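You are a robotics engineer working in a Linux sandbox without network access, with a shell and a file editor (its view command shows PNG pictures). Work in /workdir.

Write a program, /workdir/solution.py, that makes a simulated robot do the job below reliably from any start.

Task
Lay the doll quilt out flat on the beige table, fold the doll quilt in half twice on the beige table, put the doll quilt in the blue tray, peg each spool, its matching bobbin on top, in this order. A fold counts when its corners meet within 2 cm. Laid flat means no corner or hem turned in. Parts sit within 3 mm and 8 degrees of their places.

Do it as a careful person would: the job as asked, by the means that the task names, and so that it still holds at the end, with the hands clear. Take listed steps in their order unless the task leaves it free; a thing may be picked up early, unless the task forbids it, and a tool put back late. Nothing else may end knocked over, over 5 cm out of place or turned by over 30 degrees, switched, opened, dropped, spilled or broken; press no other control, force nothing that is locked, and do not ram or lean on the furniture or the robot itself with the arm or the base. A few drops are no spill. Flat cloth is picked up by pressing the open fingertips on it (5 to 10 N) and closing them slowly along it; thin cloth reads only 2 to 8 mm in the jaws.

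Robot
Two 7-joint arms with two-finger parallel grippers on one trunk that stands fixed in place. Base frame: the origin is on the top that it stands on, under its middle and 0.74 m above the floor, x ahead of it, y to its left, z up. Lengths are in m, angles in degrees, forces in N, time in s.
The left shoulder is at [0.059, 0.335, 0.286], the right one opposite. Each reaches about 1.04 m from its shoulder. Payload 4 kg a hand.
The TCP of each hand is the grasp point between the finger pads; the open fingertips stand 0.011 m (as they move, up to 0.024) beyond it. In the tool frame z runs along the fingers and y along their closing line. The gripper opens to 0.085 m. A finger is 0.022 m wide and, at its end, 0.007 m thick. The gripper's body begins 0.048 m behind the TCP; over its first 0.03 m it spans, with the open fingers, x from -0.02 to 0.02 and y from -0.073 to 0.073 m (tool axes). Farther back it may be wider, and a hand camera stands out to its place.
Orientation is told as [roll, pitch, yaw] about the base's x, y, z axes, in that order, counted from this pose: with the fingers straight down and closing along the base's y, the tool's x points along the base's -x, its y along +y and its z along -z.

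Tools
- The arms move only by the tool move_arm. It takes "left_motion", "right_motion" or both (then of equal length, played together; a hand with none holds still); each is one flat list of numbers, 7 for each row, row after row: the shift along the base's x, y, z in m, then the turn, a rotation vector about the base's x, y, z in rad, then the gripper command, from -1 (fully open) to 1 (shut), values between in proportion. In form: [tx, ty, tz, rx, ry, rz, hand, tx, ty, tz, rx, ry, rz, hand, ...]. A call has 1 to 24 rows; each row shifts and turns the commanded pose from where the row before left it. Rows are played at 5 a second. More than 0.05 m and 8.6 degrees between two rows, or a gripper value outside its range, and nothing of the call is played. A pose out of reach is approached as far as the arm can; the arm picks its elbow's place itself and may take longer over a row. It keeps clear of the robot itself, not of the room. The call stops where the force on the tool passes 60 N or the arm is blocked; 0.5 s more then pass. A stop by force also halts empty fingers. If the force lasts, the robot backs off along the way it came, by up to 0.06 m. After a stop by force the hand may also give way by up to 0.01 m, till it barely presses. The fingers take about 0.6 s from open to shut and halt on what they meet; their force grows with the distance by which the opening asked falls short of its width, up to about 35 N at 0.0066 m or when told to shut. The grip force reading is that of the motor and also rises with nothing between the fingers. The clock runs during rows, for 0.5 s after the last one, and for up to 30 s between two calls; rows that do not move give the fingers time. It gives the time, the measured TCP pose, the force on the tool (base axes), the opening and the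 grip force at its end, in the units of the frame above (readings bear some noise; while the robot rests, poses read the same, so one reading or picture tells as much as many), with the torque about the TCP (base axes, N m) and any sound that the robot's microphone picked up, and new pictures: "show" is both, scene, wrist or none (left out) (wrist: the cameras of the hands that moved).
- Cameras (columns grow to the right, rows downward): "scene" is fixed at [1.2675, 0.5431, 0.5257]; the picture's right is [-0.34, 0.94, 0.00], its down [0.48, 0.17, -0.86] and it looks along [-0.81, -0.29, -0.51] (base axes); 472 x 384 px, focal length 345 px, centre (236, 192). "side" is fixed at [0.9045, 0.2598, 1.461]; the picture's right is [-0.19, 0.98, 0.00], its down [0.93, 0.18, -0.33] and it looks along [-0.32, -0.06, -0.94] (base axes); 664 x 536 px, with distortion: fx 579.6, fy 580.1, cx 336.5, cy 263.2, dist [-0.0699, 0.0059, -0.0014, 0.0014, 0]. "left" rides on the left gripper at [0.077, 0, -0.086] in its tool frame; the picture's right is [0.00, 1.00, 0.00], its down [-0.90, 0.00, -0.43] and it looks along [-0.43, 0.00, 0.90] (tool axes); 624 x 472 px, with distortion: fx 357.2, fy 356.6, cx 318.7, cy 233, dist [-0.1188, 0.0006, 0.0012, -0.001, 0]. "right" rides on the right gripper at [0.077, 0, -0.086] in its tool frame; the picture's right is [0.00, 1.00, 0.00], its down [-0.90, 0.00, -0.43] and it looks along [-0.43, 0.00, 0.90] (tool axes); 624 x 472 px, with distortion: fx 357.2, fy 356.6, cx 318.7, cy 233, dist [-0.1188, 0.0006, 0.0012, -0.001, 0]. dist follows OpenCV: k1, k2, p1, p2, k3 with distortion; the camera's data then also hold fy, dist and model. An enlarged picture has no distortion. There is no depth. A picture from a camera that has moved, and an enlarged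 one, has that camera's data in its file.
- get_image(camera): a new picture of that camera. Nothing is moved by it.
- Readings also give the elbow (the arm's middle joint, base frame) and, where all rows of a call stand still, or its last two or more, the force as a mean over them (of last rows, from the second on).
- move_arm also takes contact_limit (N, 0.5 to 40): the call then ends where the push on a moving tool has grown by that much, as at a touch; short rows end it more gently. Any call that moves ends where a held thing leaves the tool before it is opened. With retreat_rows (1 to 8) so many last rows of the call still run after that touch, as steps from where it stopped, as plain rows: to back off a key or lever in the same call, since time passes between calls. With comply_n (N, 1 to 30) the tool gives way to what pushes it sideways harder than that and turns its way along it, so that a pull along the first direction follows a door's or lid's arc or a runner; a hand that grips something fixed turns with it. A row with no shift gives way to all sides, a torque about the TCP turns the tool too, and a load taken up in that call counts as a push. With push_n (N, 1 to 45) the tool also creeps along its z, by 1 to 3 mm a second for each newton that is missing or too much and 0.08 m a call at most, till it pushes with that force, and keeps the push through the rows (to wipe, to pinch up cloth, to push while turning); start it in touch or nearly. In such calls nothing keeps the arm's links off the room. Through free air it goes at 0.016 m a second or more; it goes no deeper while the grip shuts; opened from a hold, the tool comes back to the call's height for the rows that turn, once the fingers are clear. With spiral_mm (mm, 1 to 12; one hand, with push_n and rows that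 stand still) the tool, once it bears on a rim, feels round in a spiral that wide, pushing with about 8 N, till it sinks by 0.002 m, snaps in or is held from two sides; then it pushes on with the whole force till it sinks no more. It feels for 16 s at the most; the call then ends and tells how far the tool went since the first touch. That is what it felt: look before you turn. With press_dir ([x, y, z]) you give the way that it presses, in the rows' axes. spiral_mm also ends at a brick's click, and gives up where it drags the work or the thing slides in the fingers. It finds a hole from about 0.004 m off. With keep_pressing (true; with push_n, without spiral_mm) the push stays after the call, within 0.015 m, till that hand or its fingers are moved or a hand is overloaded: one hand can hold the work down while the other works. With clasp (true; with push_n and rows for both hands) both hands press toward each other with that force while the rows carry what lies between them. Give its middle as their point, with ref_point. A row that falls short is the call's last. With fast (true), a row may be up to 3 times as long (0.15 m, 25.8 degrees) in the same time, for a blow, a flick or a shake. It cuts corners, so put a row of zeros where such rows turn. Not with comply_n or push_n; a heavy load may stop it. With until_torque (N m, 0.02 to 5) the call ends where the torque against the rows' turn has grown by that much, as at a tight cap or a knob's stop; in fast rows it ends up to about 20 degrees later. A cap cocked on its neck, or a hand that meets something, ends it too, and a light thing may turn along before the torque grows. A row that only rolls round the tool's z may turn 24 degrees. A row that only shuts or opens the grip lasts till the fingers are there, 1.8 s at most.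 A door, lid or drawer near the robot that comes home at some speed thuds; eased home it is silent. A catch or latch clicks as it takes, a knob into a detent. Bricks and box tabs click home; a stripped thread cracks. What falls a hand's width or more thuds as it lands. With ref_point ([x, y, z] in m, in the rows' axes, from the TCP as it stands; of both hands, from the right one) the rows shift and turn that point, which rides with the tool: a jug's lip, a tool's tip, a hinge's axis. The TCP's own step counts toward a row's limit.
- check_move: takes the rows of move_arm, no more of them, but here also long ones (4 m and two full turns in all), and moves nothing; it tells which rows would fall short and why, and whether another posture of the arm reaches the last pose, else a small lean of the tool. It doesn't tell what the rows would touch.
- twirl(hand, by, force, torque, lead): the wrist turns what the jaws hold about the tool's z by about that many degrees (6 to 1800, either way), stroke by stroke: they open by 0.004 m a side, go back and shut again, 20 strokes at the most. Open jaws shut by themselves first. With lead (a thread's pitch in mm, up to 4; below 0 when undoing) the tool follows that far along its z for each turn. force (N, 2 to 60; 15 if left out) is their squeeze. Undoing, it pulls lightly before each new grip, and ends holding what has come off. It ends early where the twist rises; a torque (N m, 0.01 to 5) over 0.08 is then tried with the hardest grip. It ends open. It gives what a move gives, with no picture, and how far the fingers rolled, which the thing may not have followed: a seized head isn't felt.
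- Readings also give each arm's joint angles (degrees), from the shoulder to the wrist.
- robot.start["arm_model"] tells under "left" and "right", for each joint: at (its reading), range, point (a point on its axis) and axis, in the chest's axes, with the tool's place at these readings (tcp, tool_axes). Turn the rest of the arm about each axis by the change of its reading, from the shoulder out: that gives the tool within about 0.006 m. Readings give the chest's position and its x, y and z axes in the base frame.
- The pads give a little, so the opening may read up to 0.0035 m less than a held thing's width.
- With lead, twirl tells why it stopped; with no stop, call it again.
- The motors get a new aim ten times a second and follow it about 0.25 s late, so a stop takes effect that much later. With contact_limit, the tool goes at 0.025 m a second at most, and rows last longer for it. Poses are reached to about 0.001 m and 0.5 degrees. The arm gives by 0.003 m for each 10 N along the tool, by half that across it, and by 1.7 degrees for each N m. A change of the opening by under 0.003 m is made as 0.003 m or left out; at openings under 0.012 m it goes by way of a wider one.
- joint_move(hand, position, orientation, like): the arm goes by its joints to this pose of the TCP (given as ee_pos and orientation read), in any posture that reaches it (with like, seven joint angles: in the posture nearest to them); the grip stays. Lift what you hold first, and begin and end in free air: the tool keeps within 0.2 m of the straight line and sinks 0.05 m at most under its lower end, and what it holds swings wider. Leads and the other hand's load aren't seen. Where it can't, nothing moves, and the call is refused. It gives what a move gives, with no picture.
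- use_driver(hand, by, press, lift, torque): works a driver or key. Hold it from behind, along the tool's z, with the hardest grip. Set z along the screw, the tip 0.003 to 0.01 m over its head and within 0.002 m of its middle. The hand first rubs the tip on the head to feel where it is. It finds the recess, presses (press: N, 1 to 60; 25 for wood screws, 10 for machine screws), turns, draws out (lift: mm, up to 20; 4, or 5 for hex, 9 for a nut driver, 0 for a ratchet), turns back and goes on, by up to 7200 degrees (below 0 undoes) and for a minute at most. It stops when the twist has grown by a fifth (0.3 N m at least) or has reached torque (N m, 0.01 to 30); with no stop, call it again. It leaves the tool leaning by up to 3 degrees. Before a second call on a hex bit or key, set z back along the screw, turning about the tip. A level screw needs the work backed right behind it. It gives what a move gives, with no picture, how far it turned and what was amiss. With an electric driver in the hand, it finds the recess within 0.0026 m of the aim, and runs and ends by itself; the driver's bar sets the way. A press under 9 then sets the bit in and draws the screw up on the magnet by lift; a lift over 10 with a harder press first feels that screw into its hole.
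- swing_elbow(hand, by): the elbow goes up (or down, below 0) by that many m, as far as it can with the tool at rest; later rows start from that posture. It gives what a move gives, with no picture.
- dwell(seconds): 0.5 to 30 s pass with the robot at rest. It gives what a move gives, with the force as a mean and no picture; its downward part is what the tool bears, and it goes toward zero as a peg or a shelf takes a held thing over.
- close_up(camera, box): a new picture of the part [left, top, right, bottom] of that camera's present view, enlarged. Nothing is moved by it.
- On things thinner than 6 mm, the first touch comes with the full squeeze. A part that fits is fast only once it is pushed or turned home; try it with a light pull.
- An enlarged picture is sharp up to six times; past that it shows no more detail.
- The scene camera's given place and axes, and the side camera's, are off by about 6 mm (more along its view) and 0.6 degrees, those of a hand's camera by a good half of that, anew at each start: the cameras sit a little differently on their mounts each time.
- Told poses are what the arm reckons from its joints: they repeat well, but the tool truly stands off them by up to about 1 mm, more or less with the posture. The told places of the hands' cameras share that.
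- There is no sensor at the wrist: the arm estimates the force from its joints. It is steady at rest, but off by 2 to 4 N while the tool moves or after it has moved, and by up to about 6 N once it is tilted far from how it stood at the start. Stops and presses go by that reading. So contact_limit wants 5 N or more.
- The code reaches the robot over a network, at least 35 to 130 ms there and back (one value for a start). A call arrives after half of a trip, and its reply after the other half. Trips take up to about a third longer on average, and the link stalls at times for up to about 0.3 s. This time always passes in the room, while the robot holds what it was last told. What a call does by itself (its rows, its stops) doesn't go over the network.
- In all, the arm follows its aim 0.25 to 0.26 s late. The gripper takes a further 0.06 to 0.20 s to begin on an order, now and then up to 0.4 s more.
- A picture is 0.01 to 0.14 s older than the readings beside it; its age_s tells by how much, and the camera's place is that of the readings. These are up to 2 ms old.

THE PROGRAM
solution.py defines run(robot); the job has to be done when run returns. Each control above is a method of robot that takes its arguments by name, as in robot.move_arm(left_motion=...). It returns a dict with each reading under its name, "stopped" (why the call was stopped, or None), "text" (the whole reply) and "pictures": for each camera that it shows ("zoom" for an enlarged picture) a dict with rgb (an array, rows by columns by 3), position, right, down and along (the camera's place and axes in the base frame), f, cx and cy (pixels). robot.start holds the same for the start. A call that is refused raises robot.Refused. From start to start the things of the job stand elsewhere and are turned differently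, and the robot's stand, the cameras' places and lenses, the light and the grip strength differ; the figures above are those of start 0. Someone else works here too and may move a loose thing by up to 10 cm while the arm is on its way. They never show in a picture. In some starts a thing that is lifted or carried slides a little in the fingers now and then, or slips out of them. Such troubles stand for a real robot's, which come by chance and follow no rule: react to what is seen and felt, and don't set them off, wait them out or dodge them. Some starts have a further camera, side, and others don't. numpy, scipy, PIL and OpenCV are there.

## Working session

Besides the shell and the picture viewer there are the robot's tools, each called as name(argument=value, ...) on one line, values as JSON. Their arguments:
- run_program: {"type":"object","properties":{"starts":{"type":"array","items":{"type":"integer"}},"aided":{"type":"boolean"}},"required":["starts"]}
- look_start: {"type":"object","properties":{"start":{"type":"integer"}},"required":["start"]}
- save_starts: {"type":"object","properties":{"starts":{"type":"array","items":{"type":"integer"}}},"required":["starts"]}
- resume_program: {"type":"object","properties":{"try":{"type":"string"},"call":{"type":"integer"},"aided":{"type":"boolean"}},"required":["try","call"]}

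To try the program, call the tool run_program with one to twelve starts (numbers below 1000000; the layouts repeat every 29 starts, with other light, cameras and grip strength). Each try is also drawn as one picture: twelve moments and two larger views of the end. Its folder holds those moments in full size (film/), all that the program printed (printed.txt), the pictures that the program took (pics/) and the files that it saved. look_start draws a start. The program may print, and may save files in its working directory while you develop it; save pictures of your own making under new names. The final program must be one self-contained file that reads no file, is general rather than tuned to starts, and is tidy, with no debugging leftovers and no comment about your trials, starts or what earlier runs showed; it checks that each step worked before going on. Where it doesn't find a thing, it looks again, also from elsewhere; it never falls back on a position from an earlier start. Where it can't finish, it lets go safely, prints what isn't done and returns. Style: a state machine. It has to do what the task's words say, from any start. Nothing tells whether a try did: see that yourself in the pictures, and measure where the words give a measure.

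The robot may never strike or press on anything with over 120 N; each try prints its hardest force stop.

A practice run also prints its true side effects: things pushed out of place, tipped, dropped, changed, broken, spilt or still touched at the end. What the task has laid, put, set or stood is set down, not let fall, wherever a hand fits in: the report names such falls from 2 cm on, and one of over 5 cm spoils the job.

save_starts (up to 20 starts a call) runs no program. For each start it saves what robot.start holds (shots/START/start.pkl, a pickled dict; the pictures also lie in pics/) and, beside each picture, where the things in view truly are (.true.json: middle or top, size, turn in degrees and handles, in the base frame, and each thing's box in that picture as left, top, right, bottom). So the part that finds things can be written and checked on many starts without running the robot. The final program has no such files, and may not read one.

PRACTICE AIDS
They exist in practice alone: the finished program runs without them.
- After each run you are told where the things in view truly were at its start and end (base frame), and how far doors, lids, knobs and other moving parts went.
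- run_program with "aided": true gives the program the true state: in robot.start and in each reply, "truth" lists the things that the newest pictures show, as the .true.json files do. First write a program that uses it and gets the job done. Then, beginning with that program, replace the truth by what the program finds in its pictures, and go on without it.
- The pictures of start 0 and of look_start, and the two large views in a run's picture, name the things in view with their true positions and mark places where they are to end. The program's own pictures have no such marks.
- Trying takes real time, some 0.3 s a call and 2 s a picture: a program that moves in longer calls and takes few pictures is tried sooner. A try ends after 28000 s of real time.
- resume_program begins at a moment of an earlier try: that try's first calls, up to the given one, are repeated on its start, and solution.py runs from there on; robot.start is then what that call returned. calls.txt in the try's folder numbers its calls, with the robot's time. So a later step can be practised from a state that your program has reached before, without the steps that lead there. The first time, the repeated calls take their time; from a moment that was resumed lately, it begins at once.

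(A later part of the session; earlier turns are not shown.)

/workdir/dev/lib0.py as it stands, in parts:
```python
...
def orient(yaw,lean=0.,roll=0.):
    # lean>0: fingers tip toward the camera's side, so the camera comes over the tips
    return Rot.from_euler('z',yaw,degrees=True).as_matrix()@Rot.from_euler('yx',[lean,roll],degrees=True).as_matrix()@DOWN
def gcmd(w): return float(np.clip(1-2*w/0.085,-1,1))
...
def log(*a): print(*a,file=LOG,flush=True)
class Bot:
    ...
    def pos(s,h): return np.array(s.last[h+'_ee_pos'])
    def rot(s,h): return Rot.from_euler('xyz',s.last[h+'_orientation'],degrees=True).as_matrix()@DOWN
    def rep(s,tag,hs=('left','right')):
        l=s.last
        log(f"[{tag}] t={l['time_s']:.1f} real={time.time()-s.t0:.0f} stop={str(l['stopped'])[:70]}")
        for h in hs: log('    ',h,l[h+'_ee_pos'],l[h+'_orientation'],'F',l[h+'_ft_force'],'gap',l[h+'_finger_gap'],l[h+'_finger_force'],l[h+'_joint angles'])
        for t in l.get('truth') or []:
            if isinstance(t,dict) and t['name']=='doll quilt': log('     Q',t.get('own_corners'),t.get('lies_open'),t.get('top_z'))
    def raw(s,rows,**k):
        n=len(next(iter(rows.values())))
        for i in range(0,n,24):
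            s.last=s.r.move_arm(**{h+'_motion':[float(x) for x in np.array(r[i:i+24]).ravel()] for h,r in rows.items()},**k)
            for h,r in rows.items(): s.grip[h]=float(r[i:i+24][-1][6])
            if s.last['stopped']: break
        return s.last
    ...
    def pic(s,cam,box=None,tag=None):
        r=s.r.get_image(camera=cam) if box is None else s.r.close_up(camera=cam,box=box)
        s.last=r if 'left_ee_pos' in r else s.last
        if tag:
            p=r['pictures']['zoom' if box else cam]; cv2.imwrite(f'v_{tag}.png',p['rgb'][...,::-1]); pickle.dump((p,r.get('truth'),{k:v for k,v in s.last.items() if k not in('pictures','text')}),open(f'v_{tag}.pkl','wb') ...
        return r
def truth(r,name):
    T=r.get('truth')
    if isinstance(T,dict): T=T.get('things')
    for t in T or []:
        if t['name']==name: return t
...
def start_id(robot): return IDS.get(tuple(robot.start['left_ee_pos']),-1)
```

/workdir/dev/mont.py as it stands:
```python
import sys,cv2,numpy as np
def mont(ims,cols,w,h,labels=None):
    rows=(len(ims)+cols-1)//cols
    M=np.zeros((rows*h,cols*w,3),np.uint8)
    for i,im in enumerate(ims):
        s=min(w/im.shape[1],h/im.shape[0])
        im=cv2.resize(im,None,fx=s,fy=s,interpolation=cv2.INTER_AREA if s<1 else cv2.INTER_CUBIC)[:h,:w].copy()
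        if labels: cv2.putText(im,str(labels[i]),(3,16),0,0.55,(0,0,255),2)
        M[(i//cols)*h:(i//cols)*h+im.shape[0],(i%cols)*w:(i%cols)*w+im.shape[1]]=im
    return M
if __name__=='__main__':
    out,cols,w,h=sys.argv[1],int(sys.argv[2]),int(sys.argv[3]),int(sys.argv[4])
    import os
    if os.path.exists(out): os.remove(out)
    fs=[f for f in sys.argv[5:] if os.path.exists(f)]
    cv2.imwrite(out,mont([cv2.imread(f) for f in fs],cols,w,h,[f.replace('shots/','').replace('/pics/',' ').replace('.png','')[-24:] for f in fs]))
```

View /workdir/view/a.png

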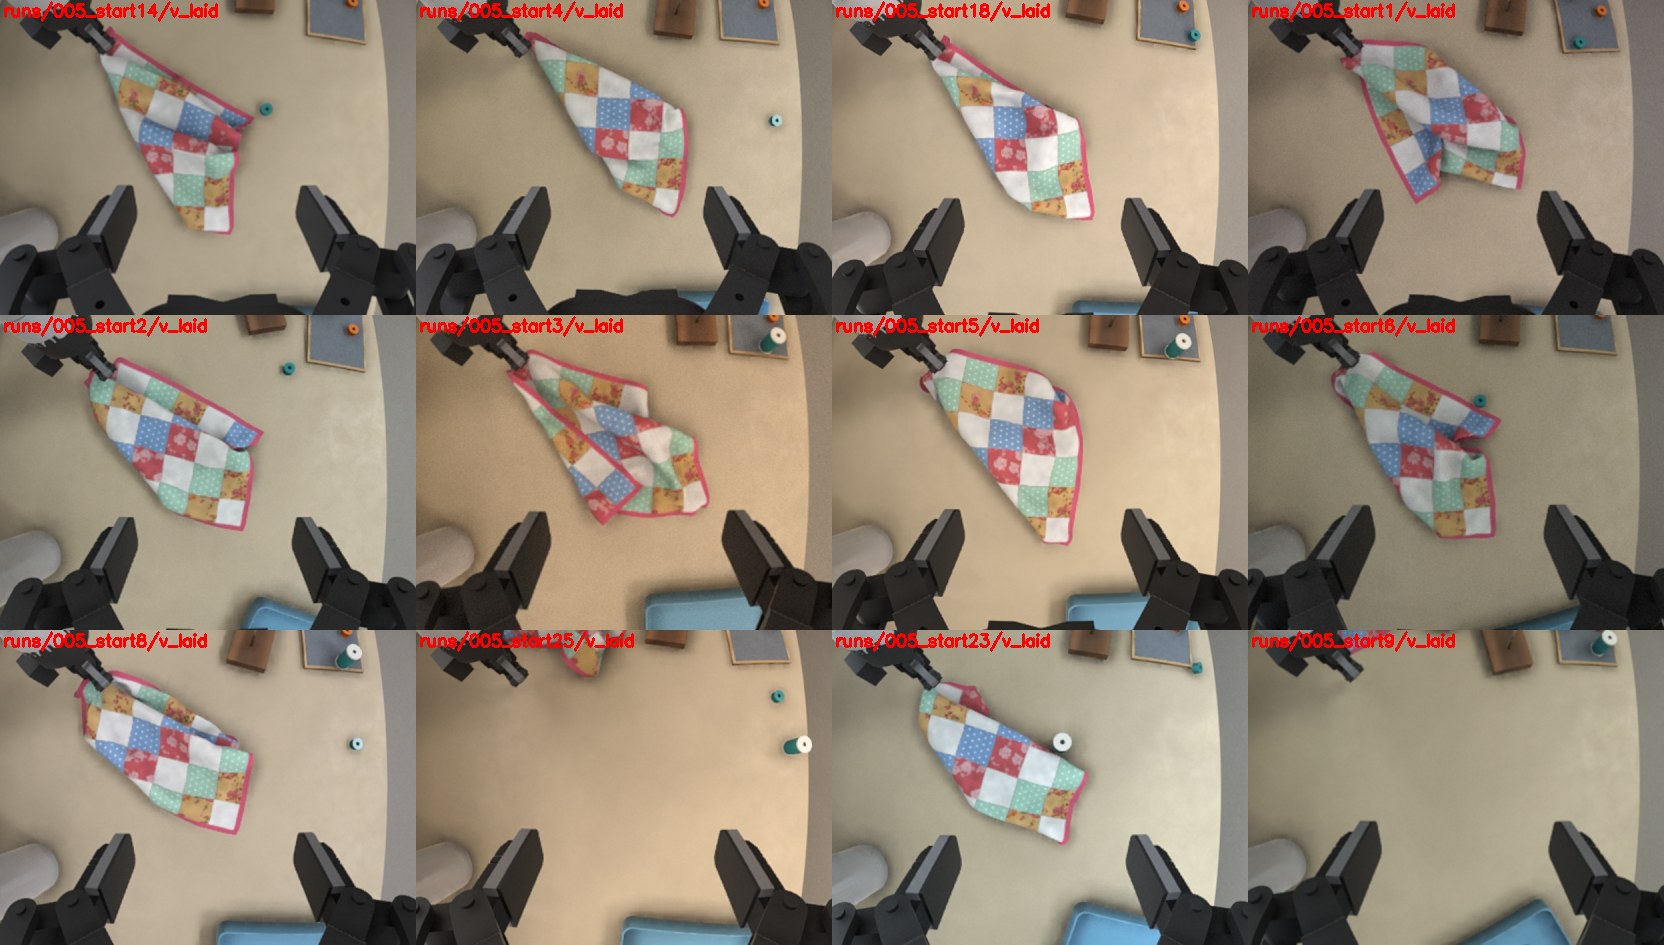

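```bash
cd /workdir; cat > dev/lib1.py <<'E'
SHOULDER={'left':np.array([0.06,0.33,0.286]),'right':np.array([0.06,-0.33,0.286])}
def unit(v): v=np.asarray(v,float); return v/max(np.linalg.norm(v),1e-9)
def ang(v): return float(np.degrees(np.arctan2(v[1],v[0])))
def dirn(a): return np.array([np.cos(np.radians(a)),np.sin(np.radians(a))])
def wrap(a): return (a+180)%360-180
def at(p,z): return np.array([p[0],p[1],z])
def az(h,p): return ang(np.asarray(p)[:2]-SHOULDER[h][:2])
def needed_lean(h,p):
    r=np.linalg.norm(p[:2]-SHOULDER[h][:2])
    for lean in np.arange(0,75,1.):
        wr,wz=r-0.309*np.sin(np.radians(lean)),p[2]+0.309*np.cos(np.radians(lean))-0.286
        d=np.hypot(wr,wz)
        if d>0.705: continue
        fore=np.degrees(np.arctan2(wz,wr)-np.arccos(np.clip((d*d+0.314**2-0.421**2)/(2*d*0.314),-1,1)))
        if 90+fore-lean<104: return lean
    return 75.
def pose_rot(yaw,tilt):
    # tilt: 2-vector, degrees, way the fingers point off vertical
    return Rot.from_rotvec(np.radians([tilt[1],-tilt[0],0])).as_matrix()@orient(yaw)
class Bot2(Bot):
    def state(s,h):
        R=s.rot(h);z=R[:,2];p=s.pos(h)
        tilt=unit(z[:2])*np.degrees(np.arccos(np.clip(-z[2],-1,1)))
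        y=(Rot.from_rotvec(np.radians([tilt[1],-tilt[0],0])).as_matrix().T@R)[:,1]
        yaw=ang([y[1],-y[0]]); guess=az(h,p)+180+s.last[h+'_joint angles'][6]*(-1 if h=='left' else 1)
        return np.array([*p,guess+wrap(yaw-guess),*tilt])
    def move(s,ways,step=0.045,**k):
        # ways: {hand:[dict(p,yaw,tilt,gap)]}
        cur={h:s.state(h) for h in ways}; rows={h:[] for h in ways}; grip={h:s.grip[h] for h in ways}; Rc={h:s.rot(h) for h in ways}
        for i in range(len(next(iter(ways.values())))):
            goal={};n=1
            for h in ways:
                w=ways[h][i];p=np.array(w.get('p',cur[h][:3]),float);mid=az(h,p)+180
                yaw=mid+wrap(w['yaw']-mid) if 'yaw' in w else cur[h][3]
                tilt=w['tilt'] if 'tilt' in w else needed_lean(h,p)*dirn(az(h,p))
                goal[h]=np.array([*p,yaw,*tilt]);d=goal[h]-cur[h]
                if 'gap' in w: grip[h]=gcmd(w['gap'])
                n=max(n,int(np.ceil(np.linalg.norm(d[:3])/step-1e-6)),int(np.ceil(np.hypot(d[3],np.linalg.norm(d[4:]))*1.08/8.4)))
            for h in ways:
                for t in np.linspace(0,1,n+1)[1:]:
                    q=cur[h]+(goal[h]-cur[h])*t;R=pose_rot(q[3],q[4:]);rv=Rot.from_matrix(R@Rc[h].T).as_rotvec();Rc[h]=R
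                    rows[h].append([*((goal[h]-cur[h])[:3]/n),*rv,grip[h]])
                cur[h]=goal[h]
        return s.raw(rows,**k)
    def mv(s,h,*ws,**k): return s.move({h:list(ws)},**k)
    def Q(s):
        q=truth(s.last,'doll quilt')
        for c in('scene','side'):
            if q is None: q=truth(s.r.get_image(camera=c),'doll quilt')
        return np.array(q['own_corners']),np.array(q['centre'])
def easy_yaw(h,p,yaw):
    mid=az(h,p)+180
    return yaw if abs(wrap(yaw-mid))<=90 else yaw+180
def pinch(b,h,g,yaw,w=0.06,n=5,shift=(0,0),f=7):
    b.mv(h,dict(p=at(g,0.07),yaw=yaw,gap=w),dict(p=at(g,0.033)))
    b.mv(h,dict(p=at(g,0.005)),step=0.005,contact_limit=6); b.rep('touch',[h])
    b.raw({h:[[shift[0]/(n-1),shift[1]/(n-1),0,0,0,0,x] for x in np.linspace(b.grip[h],1,n)[1:]]+[[0,0,0,0,0,0,1]]},push_n=f); b.rep('closed',[h])
def look(b,h,c,yaw,tag,z=0.3):
    d=dirn(yaw)
    b.mv(h,dict(p=at(c+d*0.10,z),yaw=yaw,tilt=-25*d,gap=0.085)); b.pic(h,tag=tag)
E
cat > dev/e3.py <<'E'
def run(robot):
    b=Bot2(robot); sid=start_id(robot)
    C,c=b.Q(); d=unit((c-C[3])[:2]); g=C[3,:2]+d*0.02
    pinch(b,'left',g,ang(d)-90)
    b.mv('left',dict(p=at(g,0.12)),dict(p=[0.45,0.5,0.47]),dict(p=[0.38,0.1,0.47],yaw=180),dict(p=[0.38,0.15,0.33]),dict(p=[0.36,0.47,0.05])); b.rep('laid',['left'])
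    look(b,'right',np.array([0.38,0.25]),-135,'1')
    C,c=b.Q(); d=unit((c-C[1])[:2]); g=C[1,:2]+d*0.04
    pinch(b,'right',g,easy_yaw('right',g,ang(d)))
    L=np.linalg.norm((b.pos('left')-b.pos('right'))[:2]); log('span',L)
    pl,pr=b.pos('left'),b.pos('right')
    m=np.array([0.45,0.26]);u=dirn(90)*L/2
    def both(m,z,**k): return dict(p=at(m+u,z),**k),dict(p=at(m-u,z),**k)
    W=[(dict(p=at(pl,0.27)),dict(p=at(pr,0.27))),both(np.array([0.53,0.26]),0.27),both(np.array([0.33,0.26]),0.04)]
    b.move({'left':[w[0] for w in W],'right':[w[1] for w in W]},step=0.035); b.rep('tri')
    b.mv('left',dict(gap=0.06),dict(),dict(),dict(p=at(b.pos('left'),0.12)))
    look(b,'left',np.array([0.42,0.26]),150,'2')
    C,c=b.Q(); k=0 if C[0,2]>C[2,2] else 2
    d=unit((c-C[k])[:2]); g=C[k,:2]+d*0.036
    pinch(b,'left',g,easy_yaw('left',g,ang(d)))
    pl,pr=b.pos('left'),b.pos('right')
    u=dirn(90)*0.105
    W=[(dict(p=at(pl,0.15)),dict(p=at(pr,0.15))),both(np.array([0.42,0.2]),0.36),both(np.array([0.55,0.2]),0.33)]
    b.move({'left':[w[0] for w in W],'right':[w[1] for w in W]},step=0.035); b.rep('hang')
    b.pic('scene',tag='3')
    e=np.array([0.28,0.2]); l,r=both(e,0.035); l['yaw']=easy_yaw('left',e+u,-45); r['yaw']=easy_yaw('right',e-u,45)
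    b.move({'left':[l],'right':[r]},step=0.03); b.rep('flat')
    b.move({h:[dict(gap=0.06),dict(),dict(),dict(p=at(b.pos(h),0.12))] for h in('left','right')}); b.rep('released')
    b.mv('right',dict(p=[0.4,-0.2,0.25]))
    look(b,'left',np.array([0.42,0.2]),150,'4'); b.rep('end')
E
cat dev/lib0.py dev/lib1.py dev/e3.py > solution.py
```

```text
(no output)
```

run_program(starts=[4,1,3,5,8,25], aided=true)

```text
start 4: the program ran to its end; ended at 63 s after 26 calls; force stops 0; side effects: none; picture: runs/006_start4/film.png
truly, at the start (base frame, m): doll quilt middle [0.54, 0.442, 0.02], its own corners [[0.581, 0.455, 0.001], [0.582, 0.329, 0.001], [0.417, 0.462, 0.004], [0.532, 0.6, 0.001]], 31% lying open; beige table top [0.172, 0.082, 0.0], turned 45.0 degrees; basket top [0.224, -0.158, 0.004], turned 43.0 degrees; peg stand middle [0.658, 0.334, 0.042], turned 38.0 degrees; teal quilting spool middle [0.842, 0.289, 0.03], turned -169.0 degrees; teal bobbin middle [0.632, 0.051, 0.006], turned 83.0 degrees; orange quilting spool middle [0.773, 0.288, 0.03], turned 44.0 degrees; orange bobbin middle [0.781, 0.22, 0.014], turned 44.0 degrees; blue tray middle [0.224, -0.158, 0.02], turned 43.0 degrees
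truly, at the end (base frame, m): doll quilt middle [0.322, 0.136, 0.015], its own corners [[0.229, 0.045, 0.001], [0.407, 0.062, 0.002], [0.238, 0.068, 0.001], [0.436, 0.274, 0.001]], 24% lying open; beige table top [0.172, 0.082, 0.0], turned 45.0 degrees; basket top [0.224, -0.158, 0.004], turned 43.0 degrees; peg stand middle [0.658, 0.334, 0.042], turned 38.0 degrees; teal quilting spool middle [0.842, 0.289, 0.03], turned -169.0 degrees; teal bobbin middle [0.632, 0.051, 0.006], turned 83.0 degrees; orange quilting spool middle [0.773, 0.288, 0.03], turned 44.0 degrees; orange bobbin middle [0.781, 0.22, 0.014], turned 44.0 degrees; blue tray middle [0.224, -0.158, 0.02], turned 43.0 degrees

start 1: the program ran to its end; ended at 77 s after 26 calls; force stops 0; side effects: none; picture: runs/006_start1/film.png
truly, at the start (base frame, m): doll quilt middle [0.49, 0.496, 0.022], its own corners [[0.538, 0.517, 0.001], [0.542, 0.433, 0.001], [0.38, 0.54, 0.001], [0.505, 0.637, 0.002]], 27% lying open; beige table top [0.172, 0.082, 0.0], turned 45.0 degrees; basket top [0.22, -0.191, 0.004], turned 35.0 degrees; peg stand middle [0.665, 0.346, 0.042], turned 39.0 degrees; teal quilting spool middle [0.917, 0.311, 0.022], turned 156.0 degrees; teal bobbin middle [0.698, 0.194, 0.014], turned 106.0 degrees; orange quilting spool middle [0.767, 0.275, 0.03], turned 52.0 degrees; orange bobbin middle [0.783, 0.209, 0.014], turned 52.0 degrees; blue tray middle [0.22, -0.191, 0.02], turned 35.0 degrees
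truly, at the end (base frame, m): doll quilt middle [0.301, 0.256, 0.012], its own corners [[0.312, 0.299, 0.045], [0.264, 0.07, 0.006], [0.332, 0.249, 0.016], [0.457, 0.324, 0.013]], 27% lying open; beige table top [0.172, 0.082, 0.0], turned 45.0 degrees; basket top [0.22, -0.191, 0.004], turned 35.0 degrees; peg stand middle [0.665, 0.346, 0.042], turned 39.0 degrees; teal quilting spool middle [0.917, 0.311, 0.022], turned 156.0 degrees; teal bobbin middle [0.698, 0.194, 0.014], turned 106.0 degrees; orange quilting spool middle [0.767, 0.275, 0.03], turned 52.0 degrees; orange bobbin middle [0.783, 0.209, 0.014], turned 52.0 degrees; blue tray middle [0.22, -0.191, 0.02], turned 35.0 degrees

start 3: the program ran to its end; ended at 69 s after 25 calls; force stops 0; side effects: none; picture: runs/006_start3/film.png
truly, at the start (base frame, m): doll quilt middle [0.556, 0.447, 0.018], its own corners [[0.602, 0.45, 0.001], [0.617, 0.371, 0.001], [0.421, 0.398, 0.001], [0.503, 0.602, 0.001]], 33% lying open; beige table top [0.172, 0.082, 0.0], turned 45.0 degrees; basket top [0.268, -0.142, 0.004], turned 47.0 degrees; peg stand middle [0.683, 0.322, 0.042], turned 47.0 degrees; teal quilting spool middle [0.73, 0.183, 0.03], turned 53.0 degrees; teal bobbin middle [0.792, 0.423, 0.006], turned -108.0 degrees; orange quilting spool middle [0.779, 0.28, 0.03], turned 44.0 degrees; orange bobbin middle [0.786, 0.212, 0.014], turned 44.0 degrees; blue tray middle [0.268, -0.142, 0.02], turned 47.0 degrees
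truly, at the end (base frame, m): doll quilt middle [0.318, 0.253, 0.012], its own corners [[0.35, 0.289, 0.033], [0.285, 0.073, 0.001], [0.372, 0.26, 0.032], [0.433, 0.284, 0.001]], 29% lying open; beige table top [0.172, 0.082, 0.0], turned 45.0 degrees; basket top [0.268, -0.142, 0.004], turned 47.0 degrees; peg stand middle [0.683, 0.322, 0.042], turned 47.0 degrees; teal quilting spool middle [0.73, 0.183, 0.03], turned 53.0 degrees; teal bobbin middle [0.792, 0.423, 0.006], turned -108.0 degrees; orange quilting spool middle [0.779, 0.28, 0.03], turned 44.0 degrees; orange bobbin middle [0.786, 0.212, 0.014], turned 44.0 degrees; blue tray middle [0.268, -0.142, 0.02], turned 47.0 degrees

start 5: the program ran to its end; ended at 76 s after 25 calls; force stops 0; side effects: none; picture: runs/006_start5/film.png
truly, at the start (base frame, m): doll quilt middle [0.518, 0.475, 0.017], its own corners [[0.559, 0.481, 0.001], [0.547, 0.397, 0.001], [0.402, 0.548, 0.001], [0.576, 0.619, 0.002]], 29% lying open; beige table top [0.172, 0.082, 0.0], turned 45.0 degrees; basket top [0.269, -0.157, 0.004], turned 45.0 degrees; peg stand middle [0.685, 0.319, 0.042], turned 40.0 degrees; teal quilting spool middle [0.717, 0.188, 0.03], turned 56.0 degrees; teal bobbin middle [0.655, 0.472, 0.006], turned 141.0 degrees; orange quilting spool middle [0.776, 0.282, 0.03], turned 45.0 degrees; orange bobbin middle [0.784, 0.214, 0.014], turned 45.0 degrees; blue tray middle [0.269, -0.157, 0.02], turned 45.0 degrees
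truly, at the end (base frame, m): doll quilt middle [0.3, 0.259, 0.008], its own corners [[0.309, 0.364, 0.006], [0.275, 0.074, 0.009], [0.319, 0.352, 0.011], [0.463, 0.333, 0.011]], 33% lying open; beige table top [0.172, 0.082, 0.0], turned 45.0 degrees; basket top [0.269, -0.157, 0.004], turned 45.0 degrees; peg stand middle [0.685, 0.319, 0.042], turned 40.0 degrees; teal quilting spool middle [0.717, 0.188, 0.03], turned 56.0 degrees; teal bobbin middle [0.655, 0.472, 0.006], turned 141.0 degrees; orange quilting spool middle [0.776, 0.282, 0.03], turned 45.0 degrees; orange bobbin middle [0.784, 0.214, 0.014], turned 45.0 degrees; blue tray middle [0.269, -0.157, 0.02], turned 45.0 degrees

start 8: the program ran to its end; ended at 67 s after 25 calls; force stops 1, the hardest at 60 N; side effects: none; picture: runs/006_start8/film.png
truly, at the start (base frame, m): doll quilt middle [0.585, 0.492, 0.021], its own corners [[0.631, 0.51, 0.001], [0.637, 0.38, 0.005], [0.462, 0.483, 0.001], [0.531, 0.645, 0.002]], 29% lying open; beige table top [0.172, 0.082, 0.0], turned 45.0 degrees; basket top [0.227, -0.147, 0.004], turned 41.0 degrees; peg stand middle [0.653, 0.343, 0.042], turned 30.0 degrees; teal quilting spool middle [0.733, 0.193, 0.03], turned -8.0 degrees; teal bobbin middle [0.64, 0.072, 0.006], turned 116.0 degrees; orange quilting spool middle [0.778, 0.298, 0.03], turned 45.0 degrees; orange bobbin middle [0.787, 0.23, 0.014], turned 45.0 degrees; blue tray middle [0.227, -0.147, 0.02], turned 41.0 degrees
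truly, at the end (base frame, m): doll quilt middle [0.304, 0.268, 0.014], its own corners [[0.368, 0.26, 0.001], [0.261, 0.08, 0.003], [0.39, 0.247, 0.001], [0.392, 0.331, 0.001]], 28% lying open; beige table top [0.172, 0.082, 0.0], turned 45.0 degrees; basket top [0.227, -0.147, 0.004], turned 41.0 degrees; peg stand middle [0.653, 0.343, 0.042], turned 30.0 degrees; teal quilting spool middle [0.733, 0.193, 0.03], turned -8.0 degrees; teal bobbin middle [0.64, 0.072, 0.006], turned 116.0 degrees; orange quilting spool middle [0.778, 0.298, 0.03], turned 45.0 degrees; orange bobbin middle [0.787, 0.23, 0.014], turned 45.0 degrees; blue tray middle [0.227, -0.147, 0.02], turned 41.0 degrees

start 25: the program ran to its end; ended at 72 s after 26 calls; force stops 0; side effects: none; picture: runs/006_start25/film.png
truly, at the start (base frame, m): doll quilt middle [0.52, 0.475, 0.018], its own corners [[0.557, 0.473, 0.001], [0.525, 0.395, 0.001], [0.44, 0.576, 0.001], [0.588, 0.61, 0.002]], 28% lying open; beige table top [0.172, 0.082, 0.0], turned 45.0 degrees; basket top [0.216, -0.124, 0.004], turned 38.0 degrees; peg stand middle [0.674, 0.376, 0.042], turned 38.0 degrees; teal quilting spool middle [0.655, 0.048, 0.022], turned -145.0 degrees; teal bobbin middle [0.704, 0.128, 0.006], turned -94.0 degrees; orange quilting spool middle [0.784, 0.3, 0.03], turned 52.0 degrees; orange bobbin middle [0.801, 0.234, 0.014], turned 52.0 degrees; blue tray middle [0.216, -0.124, 0.02], turned 38.0 degrees
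truly, at the end (base frame, m): doll quilt middle [0.337, 0.259, 0.011], its own corners [[0.395, 0.255, 0.023], [0.284, 0.093, 0.012], [0.448, 0.154, 0.001], [0.386, 0.334, 0.001]], 38% lying open; beige table top [0.172, 0.082, 0.0], turned 45.0 degrees; basket top [0.216, -0.124, 0.004], turned 38.0 degrees; peg stand middle [0.674, 0.376, 0.042], turned 38.0 degrees; teal quilting spool middle [0.655, 0.048, 0.022], turned -145.0 degrees; teal bobbin middle [0.704, 0.128, 0.006], turned -94.0 degrees; orange quilting spool middle [0.784, 0.3, 0.03], turned 52.0 degrees; orange bobbin middle [0.801, 0.234, 0.014], turned 52.0 degrees; blue tray middle [0.216, -0.124, 0.02], turned 38.0 degrees
```

```bash
cd /workdir; python3 dev/mont.py view/a.png 4 374 283 $(for s in 4 1 3 5 8 25; do echo runs/006_start$s/v_{1,2,3,4}.png; done); grep -h stop=s runs/006*/log.txt | grep -v touch
```

```text
[end] t=77.3 real=220 stop=stopped in row 3 (left hand): the arm was blocked (upper arm on someth
[end] t=72.2 real=211 stop=stopped in row 3 (left hand): the arm was blocked (forearm on somethin
[hang] t=51.6 real=176 stop=stopped in row 1 (left hand): the arm was blocked (arm near the other 
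[end] t=62.9 real=205 stop=stopped in row 4 (left hand): the arm was blocked (forearm on somethin
[end] t=75.4 real=208 stop=stopped in row 4 (left hand): the arm was blocked (upper arm on someth
[released] t=62.0 real=191 stop=stopped in row 2 (right hand): the force on the tool passed its limit 
[end] t=67.3 real=203 stop=stopped in row 5 (left hand): the arm was blocked (upper arm on someth
```

View /workdir/view/a.png

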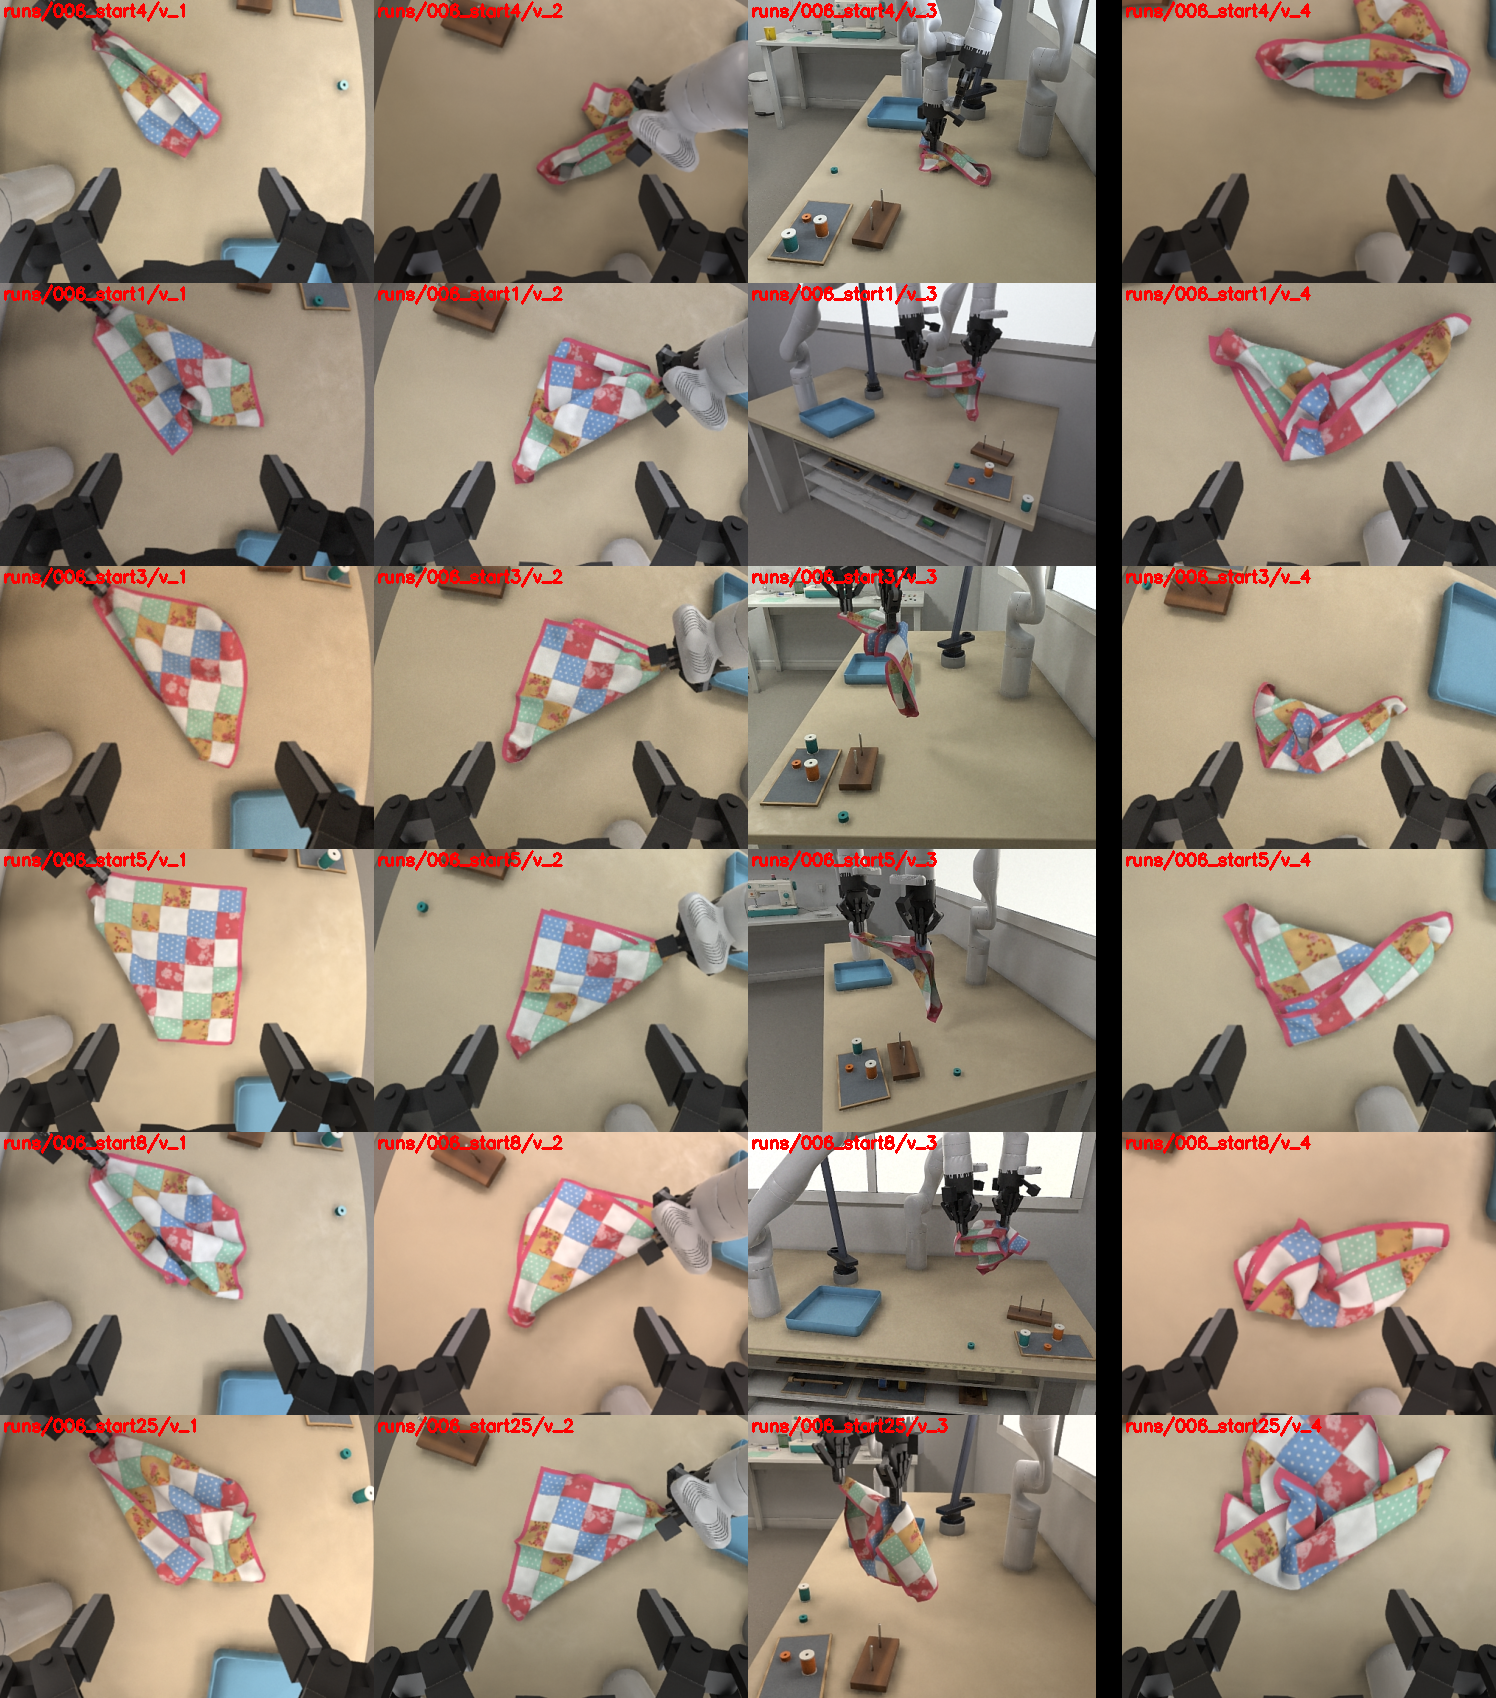

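```bash
cd /workdir; cat runs/006_start5/calls.txt | head -12; grep -A2 'closed\|tri' runs/006_start5/log.txt | cut -c1-170
cat > dev/e4.py <<'E'
def pair(b,W,step=0.035):
    b.move({'left':[w[0] for w in W],'right':[w[1] for w in W]},step=step)
def run(robot):
    b=Bot2(robot)
    b.mv('left',dict(gap=0.06),dict(),dict(),dict(p=at(b.pos('left'),0.12)))
    C,c=b.Q(); log(C)
    k=0 if C[0,0]>C[2,0] else 2
    A={'left':C[k,:2],'right':C[1,:2]}
    e=unit(A['left']-A['right']); n=np.array([-e[1],e[0]]); n*=np.sign(n@(c[:2]-A['left']))
    w=0.05
    for h,sg in(('left',-1),('right',1)):
        g=A[h]+sg*e*0.018+n*(w/2+0.004)
        pinch(b,h,g,easy_yaw(h,g,ang(n)-90),w,shift=n*w/2)
        b.pic(h,tag='p'+h)
    pl,pr=b.pos('left'),b.pos('right')
    u=dirn(90)*0.128
    def both(m,z,**k): return dict(p=at(m+u,z),**k),dict(p=at(m-u,z),**k)
    pair(b,[(dict(p=at(pl,0.15)),dict(p=at(pr,0.15))),both(np.array([0.42,0.15]),0.36,yaw=90),both(np.array([0.33,0.15]),0.33)]); b.rep('hang')
    b.pic('scene',tag='3')
    pair(b,[both(np.array([0.50,0.15]),0.12),both(np.array([0.56,0.15]),0.03)],0.03); b.rep('flat')
    b.pic('scene',tag='3b')
    b.move({h:[dict(gap=0.06),dict(),dict(),dict(p=at(b.pos(h),0.12))] for h in('left','right')}); b.rep('released')
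    b.mv('left',dict(p=[0.45,0.5,0.25]))
    look(b,'right',np.array([0.42,0.15]),-135,'4',0.4); b.rep('end')
E
cat dev/lib0.py dev/lib1.py dev/e4.py > solution.py
```

```text
1 5.4 s move_arm
2 6.8 s move_arm
3 8.4 s move_arm
4 11.4 s move_arm
5 16.8 s move_arm
6 20.6 s move_arm
7 24.8 s move_arm
8 24.9 s get_image
9 26.9 s move_arm
10 28.6 s move_arm
11 36.4 s move_arm
12 42.6 s move_arm
[closed] t=11.4 real=17 stop=None
     left [0.5709, 0.5993, 0.025] [-0.5, 0.3, 158.2] F [2.3, -1.2, 5.0] gap 0.002 44.1 [-33.7, 53.8, -10.9, 77.3, 11.6, 49.5, 41.4]
     Q [[0.562, 0.482, 0.001], [0.546, 0.397, 0.001], [0.402, 0.548, 0.001], [0.572, 0.614, 0.0]] 0.32 0.053
--
[closed] t=36.4 real=83 stop=None
     right [0.3187, 0.1083, 0.0249] [0.1, 0.2, -100.8] F [-1.0, -1.2, 6.7] gap 0.002 44.1 [51.9, 47.5, -12.1, 93.0, 13.8, 40.7, 8.6]
     Q [[0.553, 0.259, 0.001], [0.306, 0.072, 0.009], [0.386, 0.22, 0.001], [0.351, 0.48, 0.008]] 0.65 0.039
--
[tri] t=42.6 real=102 stop=None
     left [0.3307, 0.4423, 0.0394] [0.1, -0.1, 179.7] F [1.4, -3.2, -2.0] gap 0.002 43.9 [-31.3, 30.4, -11.2, 134.2, 19.7, 16.9, 3.1]
     right [0.3298, 0.0783, 0.0384] [-0.1, 0.1, -100.7] F [-0.7, -3.6, 1.2] gap 0.002 44.3 [48.5, 44.5, -12.4, 96.8, 13.3, 40.1, 11.7]
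--
[closed] t=59.2 real=155 stop=None
     left [0.4768, 0.2488, 0.0258] [0.2, 0.5, 177.6] F [0.6, -2.5, 5.3] gap 0.0031 5.1 [1.0, 40.9, -14.1, 110.7, 18.2, 30.0, -25.3]
     Q [[0.521, 0.253, 0.012], [0.324, 0.039, 0.015], [0.502, 0.231, 0.015], [0.345, 0.439, 0.001]] 0.39 0.04
```

resume_program(try="runs/006_start5", call=8, aided=true)

```text
start 5: the program ran to its end; ended at 56 s after 17 calls; force stops 0; side effects: none; picture: runs/007_start5/film.png
truly, at the start (base frame, m): doll quilt middle [0.518, 0.475, 0.017], its own corners [[0.559, 0.481, 0.001], [0.547, 0.397, 0.001], [0.402, 0.548, 0.001], [0.576, 0.619, 0.002]], 29% lying open; beige table top [0.172, 0.082, 0.0], turned 45.0 degrees; basket top [0.269, -0.157, 0.004], turned 45.0 degrees; peg stand middle [0.685, 0.319, 0.042], turned 40.0 degrees; teal quilting spool middle [0.717, 0.188, 0.03], turned 56.0 degrees; teal bobbin middle [0.655, 0.472, 0.006], turned 141.0 degrees; orange quilting spool middle [0.776, 0.282, 0.03], turned 45.0 degrees; orange bobbin middle [0.784, 0.214, 0.014], turned 45.0 degrees; blue tray middle [0.269, -0.157, 0.02], turned 45.0 degrees
truly, at the end (base frame, m): doll quilt middle [0.465, 0.156, 0.007], its own corners [[0.561, 0.294, 0.001], [0.577, 0.014, 0.001], [0.314, 0.007, 0.001], [0.367, 0.229, 0.001]], 65% lying open; beige table top [0.172, 0.082, 0.0], turned 45.0 degrees; basket top [0.269, -0.157, 0.004], turned 45.0 degrees; peg stand middle [0.685, 0.319, 0.042], turned 40.0 degrees; teal quilting spool middle [0.717, 0.188, 0.03], turned 56.0 degrees; teal bobbin middle [0.655, 0.472, 0.006], turned 141.0 degrees; orange quilting spool middle [0.776, 0.282, 0.03], turned 45.0 degrees; orange bobbin middle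 [0.784, 0.214, 0.014], turned 45.0 degrees
```

```bash
cd /workdir; d=$(ls -d runs/007*); echo $d; python3 dev/mont.py view/a.png 3 468 354 $d/v_{pleft,pright,3,3b,4}.png; grep -v 'touch' $d/log.txt | cut -c1-170
```

```text
runs/007_start5
[[0.554 0.262 0.001]
 [0.311 0.069 0.009]
 [0.386 0.22  0.001]
 [0.345 0.493 0.001]]
     left [0.5223, 0.2738, 0.0222] [0.1, 0.1, -141.2] F [0.0, -2.4, -1.8] gap 0.0503 0.1 [6.3, 43.3, -0.6, 102.6, 0.6, 34.0, -46.0]
     Q [[0.554, 0.262, 0.001], [0.311, 0.069, 0.009], [0.386, 0.22, 0.001], [0.345, 0.493, 0.001]] 0.69 0.035
[closed] t=31.8 real=12 stop=None
     left [0.5089, 0.2925, 0.0255] [0.6, 0.2, -141.5] F [2.7, -1.2, 7.0] gap 0.002 43.8 [3.6, 41.7, -1.1, 106.0, 0.8, 31.8, -43.6]
     Q [[0.533, 0.293, 0.0], [0.311, 0.069, 0.009], [0.386, 0.22, 0.001], [0.345, 0.493, 0.001]] 0.66 0.035
     right [0.3072, 0.1027, 0.0218] [0.0, 0.1, -141.5] F [-0.5, -1.9, 5.3] gap 0.0503 0.5 [57.6, 46.2, -4.0, 95.5, 4.7, 38.4, -25.6]
     Q [[0.533, 0.293, 0.0], [0.312, 0.07, 0.01], [0.386, 0.22, 0.001], [0.345, 0.493, 0.001]] 0.67 0.035
[closed] t=37.5 real=28 stop=None
     right [0.2929, 0.1229, 0.0248] [0.3, 0.1, -141.7] F [0.1, -3.9, 9.1] gap 0.002 10.3 [60.6, 46.8, -3.5, 93.0, 4.5, 40.3, -28.2]
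     Q [[0.533, 0.293, 0.0], [0.288, 0.099, 0.011], [0.386, 0.22, 0.001], [0.345, 0.493, 0.001]] 0.62 0.035
[hang] t=43.0 real=48 stop=None
     left [0.3312, 0.2632, 0.332] [-0.5, 1.7, 90.0] F [3.7, -29.7, -1.1] gap 0.002 43.9 [-16.4, -4.3, -25.6, 105.6, -3.6, 77.5, 81.6]
     right [0.3231, 0.0377, 0.3314] [-0.5, -2.0, 92.2] F [-0.9, 27.9, 1.0] gap 0.0048 43.8 [70.5, 18.5, 24.2, 80.8, -8.6, 80.5, -134.1]
     Q [[0.322, 0.245, 0.296], [0.305, 0.055, 0.301], [0.263, 0.019, 0.028], [0.352, 0.245, 0.026]] 0.11 0.324
[flat] t=46.6 real=64 stop=None
     left [0.5634, 0.2656, 0.0342] [-0.3, 0.9, 89.6] F [2.8, -33.9, 2.1] gap 0.002 43.9 [-5.6, 47.6, -20.1, 93.2, 20.8, 42.5, 66.6]
     right [0.558, 0.0385, 0.0365] [-0.2, -1.2, 92.6] F [-4.5, 33.0, 6.3] gap 0.0048 43.4 [45.4, 57.5, 20.4, 67.0, -21.3, 58.3, -110.2]
     Q [[0.552, 0.246, 0.002], [0.542, 0.051, 0.024], [0.292, 0.027, 0.001], [0.365, 0.229, 0.001]] 0.57 0.041
[released] t=49.1 real=74 stop=None
     left [0.5581, 0.2927, 0.1127] [1.0, -2.4, 90.1] F [0.1, -1.1, -1.8] gap 0.0605 0.2 [-7.3, 40.2, -21.1, 89.8, 19.3, 55.0, 69.1]
     right [0.5656, 0.0065, 0.1105] [0.1, 3.0, 90.2] F [0.2, -1.2, 2.4] gap 0.0598 0.1 [45.5, 52.7, 24.1, 63.1, -17.6, 69.4, -113.3]
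     Q [[0.561, 0.294, 0.001], [0.577, 0.014, 0.001], [0.314, 0.007, 0.001], [0.367, 0.229, 0.001]] 0.65 0.037
[end] t=55.4 real=82 stop=None
     left [0.4503, 0.4998, 0.2495] [-0.2, -0.1, 89.8] F [2.1, -0.9, -2.3] gap 0.0605 0.1 [-41.7, 21.0, -25.0, 93.8, 9.5, 67.1, 104.8]
     right [0.3501, 0.0776, 0.4009] [0.1, 25.3, -135.0] F [-0.7, -1.0, 3.0] gap 0.0853 0.0 [52.7, 8.0, -6.2, 86.1, 7.6, 61.5, -15.8]
     Q [[0.561, 0.294, 0.001], [0.577, 0.014, 0.001], [0.314, 0.007, 0.001], [0.367, 0.229, 0.001]] 0.65 0.037
```

View /workdir/view/a.png

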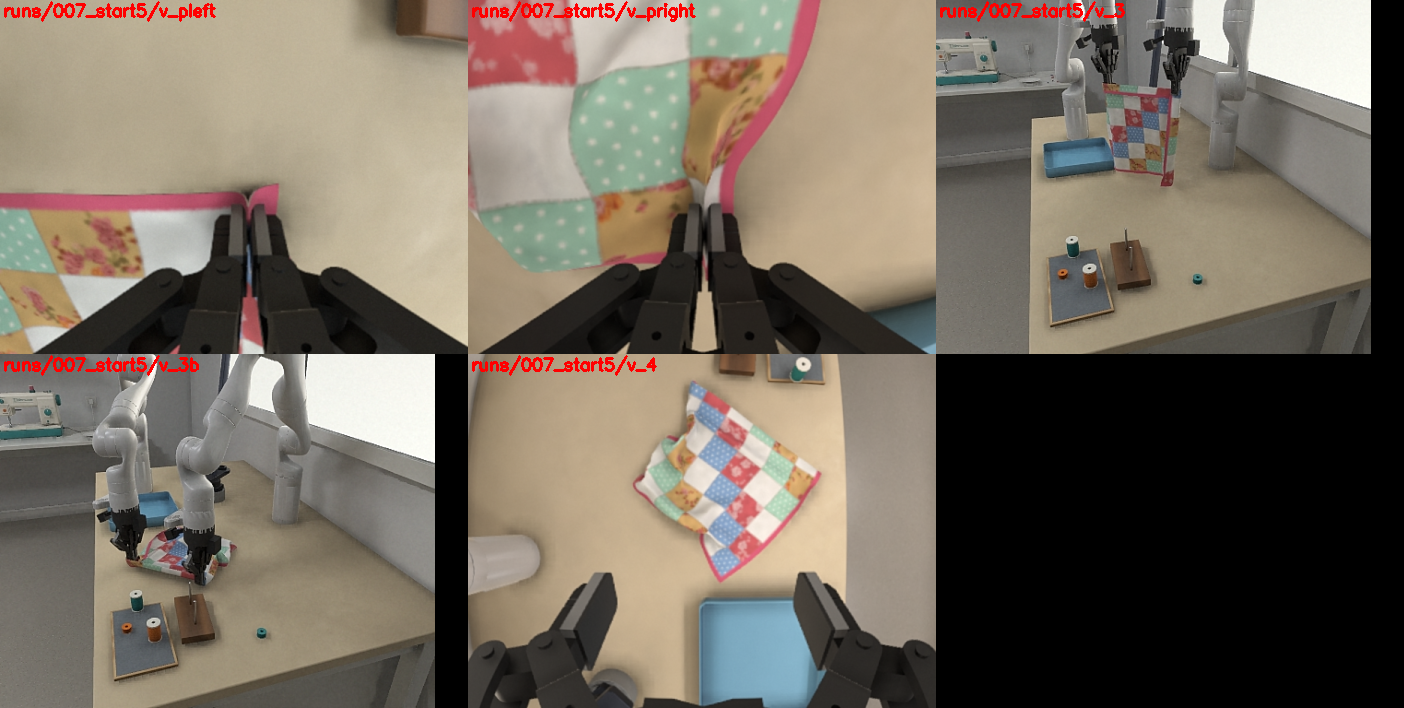

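```bash
cd /workdir; cat >> dev/lib1.py <<'E'
def pair(b,W,step=0.035,**k):
    b.move({'left':[w[0] for w in W],'right':[w[1] for w in W]},step=step,**k)
def release(b,hs,gap=0.06,z=0.12):
    b.move({h:[dict(gap=gap),dict(),dict(),dict(),dict(p=at(b.pos(h),z))] for h in hs}); b.rep('released')
E
cat > dev/e4.py <<'E'
def run(robot):
    b=Bot2(robot)
    b.mv('left',dict(gap=0.06),dict(),dict(),dict(p=at(b.pos('left'),0.12)))
    C,c=b.Q(); log(C)
    k=0 if C[0,0]>C[2,0] else 2
    A={'left':C[k,:2],'right':C[1,:2]}
    e=unit(A['left']-A['right']); n=np.array([-e[1],e[0]]); n*=np.sign(n@(c[:2]-A['left']))
    w=0.05; turn=wrap(90-ang(e)); Y={}
    for h,sg in(('left',-1),('right',1)):
        g=A[h]+sg*e*0.018+n*(w/2+0.004)
        Y[h]=easy_yaw(h,g,ang(n)-90+turn/2)-turn/2
        pinch(b,h,g,Y[h],w,shift=n*w/2)
    pl,pr=b.pos('left'),b.pos('right')
    def both(m,z,s): u=dirn(90)*s/2; return dict(p=at(m+u,z),yaw=Y['left']+turn),dict(p=at(m-u,z),yaw=Y['right']+turn)
    pair(b,[(dict(p=at(pl,0.15)),dict(p=at(pr,0.15))),both(np.array([0.40,0.17]),0.33,0.22)]); b.rep('hang')
    pair(b,[both(np.array([0.40,0.17]),0.33,0.30)],0.005,contact_limit=5); b.rep('taut')
    s=np.linalg.norm(b.pos('left')-b.pos('right'))-0.002
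    b.pic('scene',tag='3')
    pair(b,[both(np.array([0.30,0.17]),0.31,s),both(np.array([0.48,0.17]),0.10,s),both(np.array([0.53,0.17]),0.03,s)],0.03); b.rep('flat')
    b.pic('scene',tag='3b')
    release(b,('left','right'))
    b.mv('left',dict(p=[0.45,0.5,0.25]))
    look(b,'right',np.array([0.42,0.15]),-135,'4',0.4); b.rep('end')
E
cat dev/lib0.py dev/lib1.py dev/e4.py > solution.py
```

```text
(no output)
```

resume_program(try="runs/006_start5", call=8, aided=true)

```text
start 5: the program ran to its end; ended at 55 s after 16 calls; force stops 0; side effects: none; picture: runs/008_start5/film.png
truly, at the start (base frame, m): doll quilt middle [0.518, 0.475, 0.017], its own corners [[0.559, 0.481, 0.001], [0.547, 0.397, 0.001], [0.402, 0.548, 0.001], [0.576, 0.619, 0.002]], 29% lying open; beige table top [0.172, 0.082, 0.0], turned 45.0 degrees; basket top [0.269, -0.157, 0.004], turned 45.0 degrees; peg stand middle [0.685, 0.319, 0.042], turned 40.0 degrees; teal quilting spool middle [0.717, 0.188, 0.03], turned 56.0 degrees; teal bobbin middle [0.655, 0.472, 0.006], turned 141.0 degrees; orange quilting spool middle [0.776, 0.282, 0.03], turned 45.0 degrees; orange bobbin middle [0.784, 0.214, 0.014], turned 45.0 degrees; blue tray middle [0.269, -0.157, 0.02], turned 45.0 degrees
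truly, at the end (base frame, m): doll quilt middle [0.41, 0.175, 0.005], its own corners [[0.521, 0.314, 0.004], [0.531, 0.045, 0.001], [0.313, 0.013, 0.002], [0.288, 0.291, 0.001]], 73% lying open; beige table top [0.172, 0.082, 0.0], turned 45.0 degrees; basket top [0.269, -0.157, 0.004], turned 45.0 degrees; peg stand middle [0.685, 0.319, 0.042], turned 40.0 degrees; teal quilting spool middle [0.717, 0.188, 0.03], turned 56.0 degrees; teal bobbin middle [0.655, 0.472, 0.006], turned 141.0 degrees; orange quilting spool middle [0.776, 0.282, 0.03], turned 45.0 degrees; orange bobbin middle [0.784, 0.214, 0.014], turned 45.0 degrees
```

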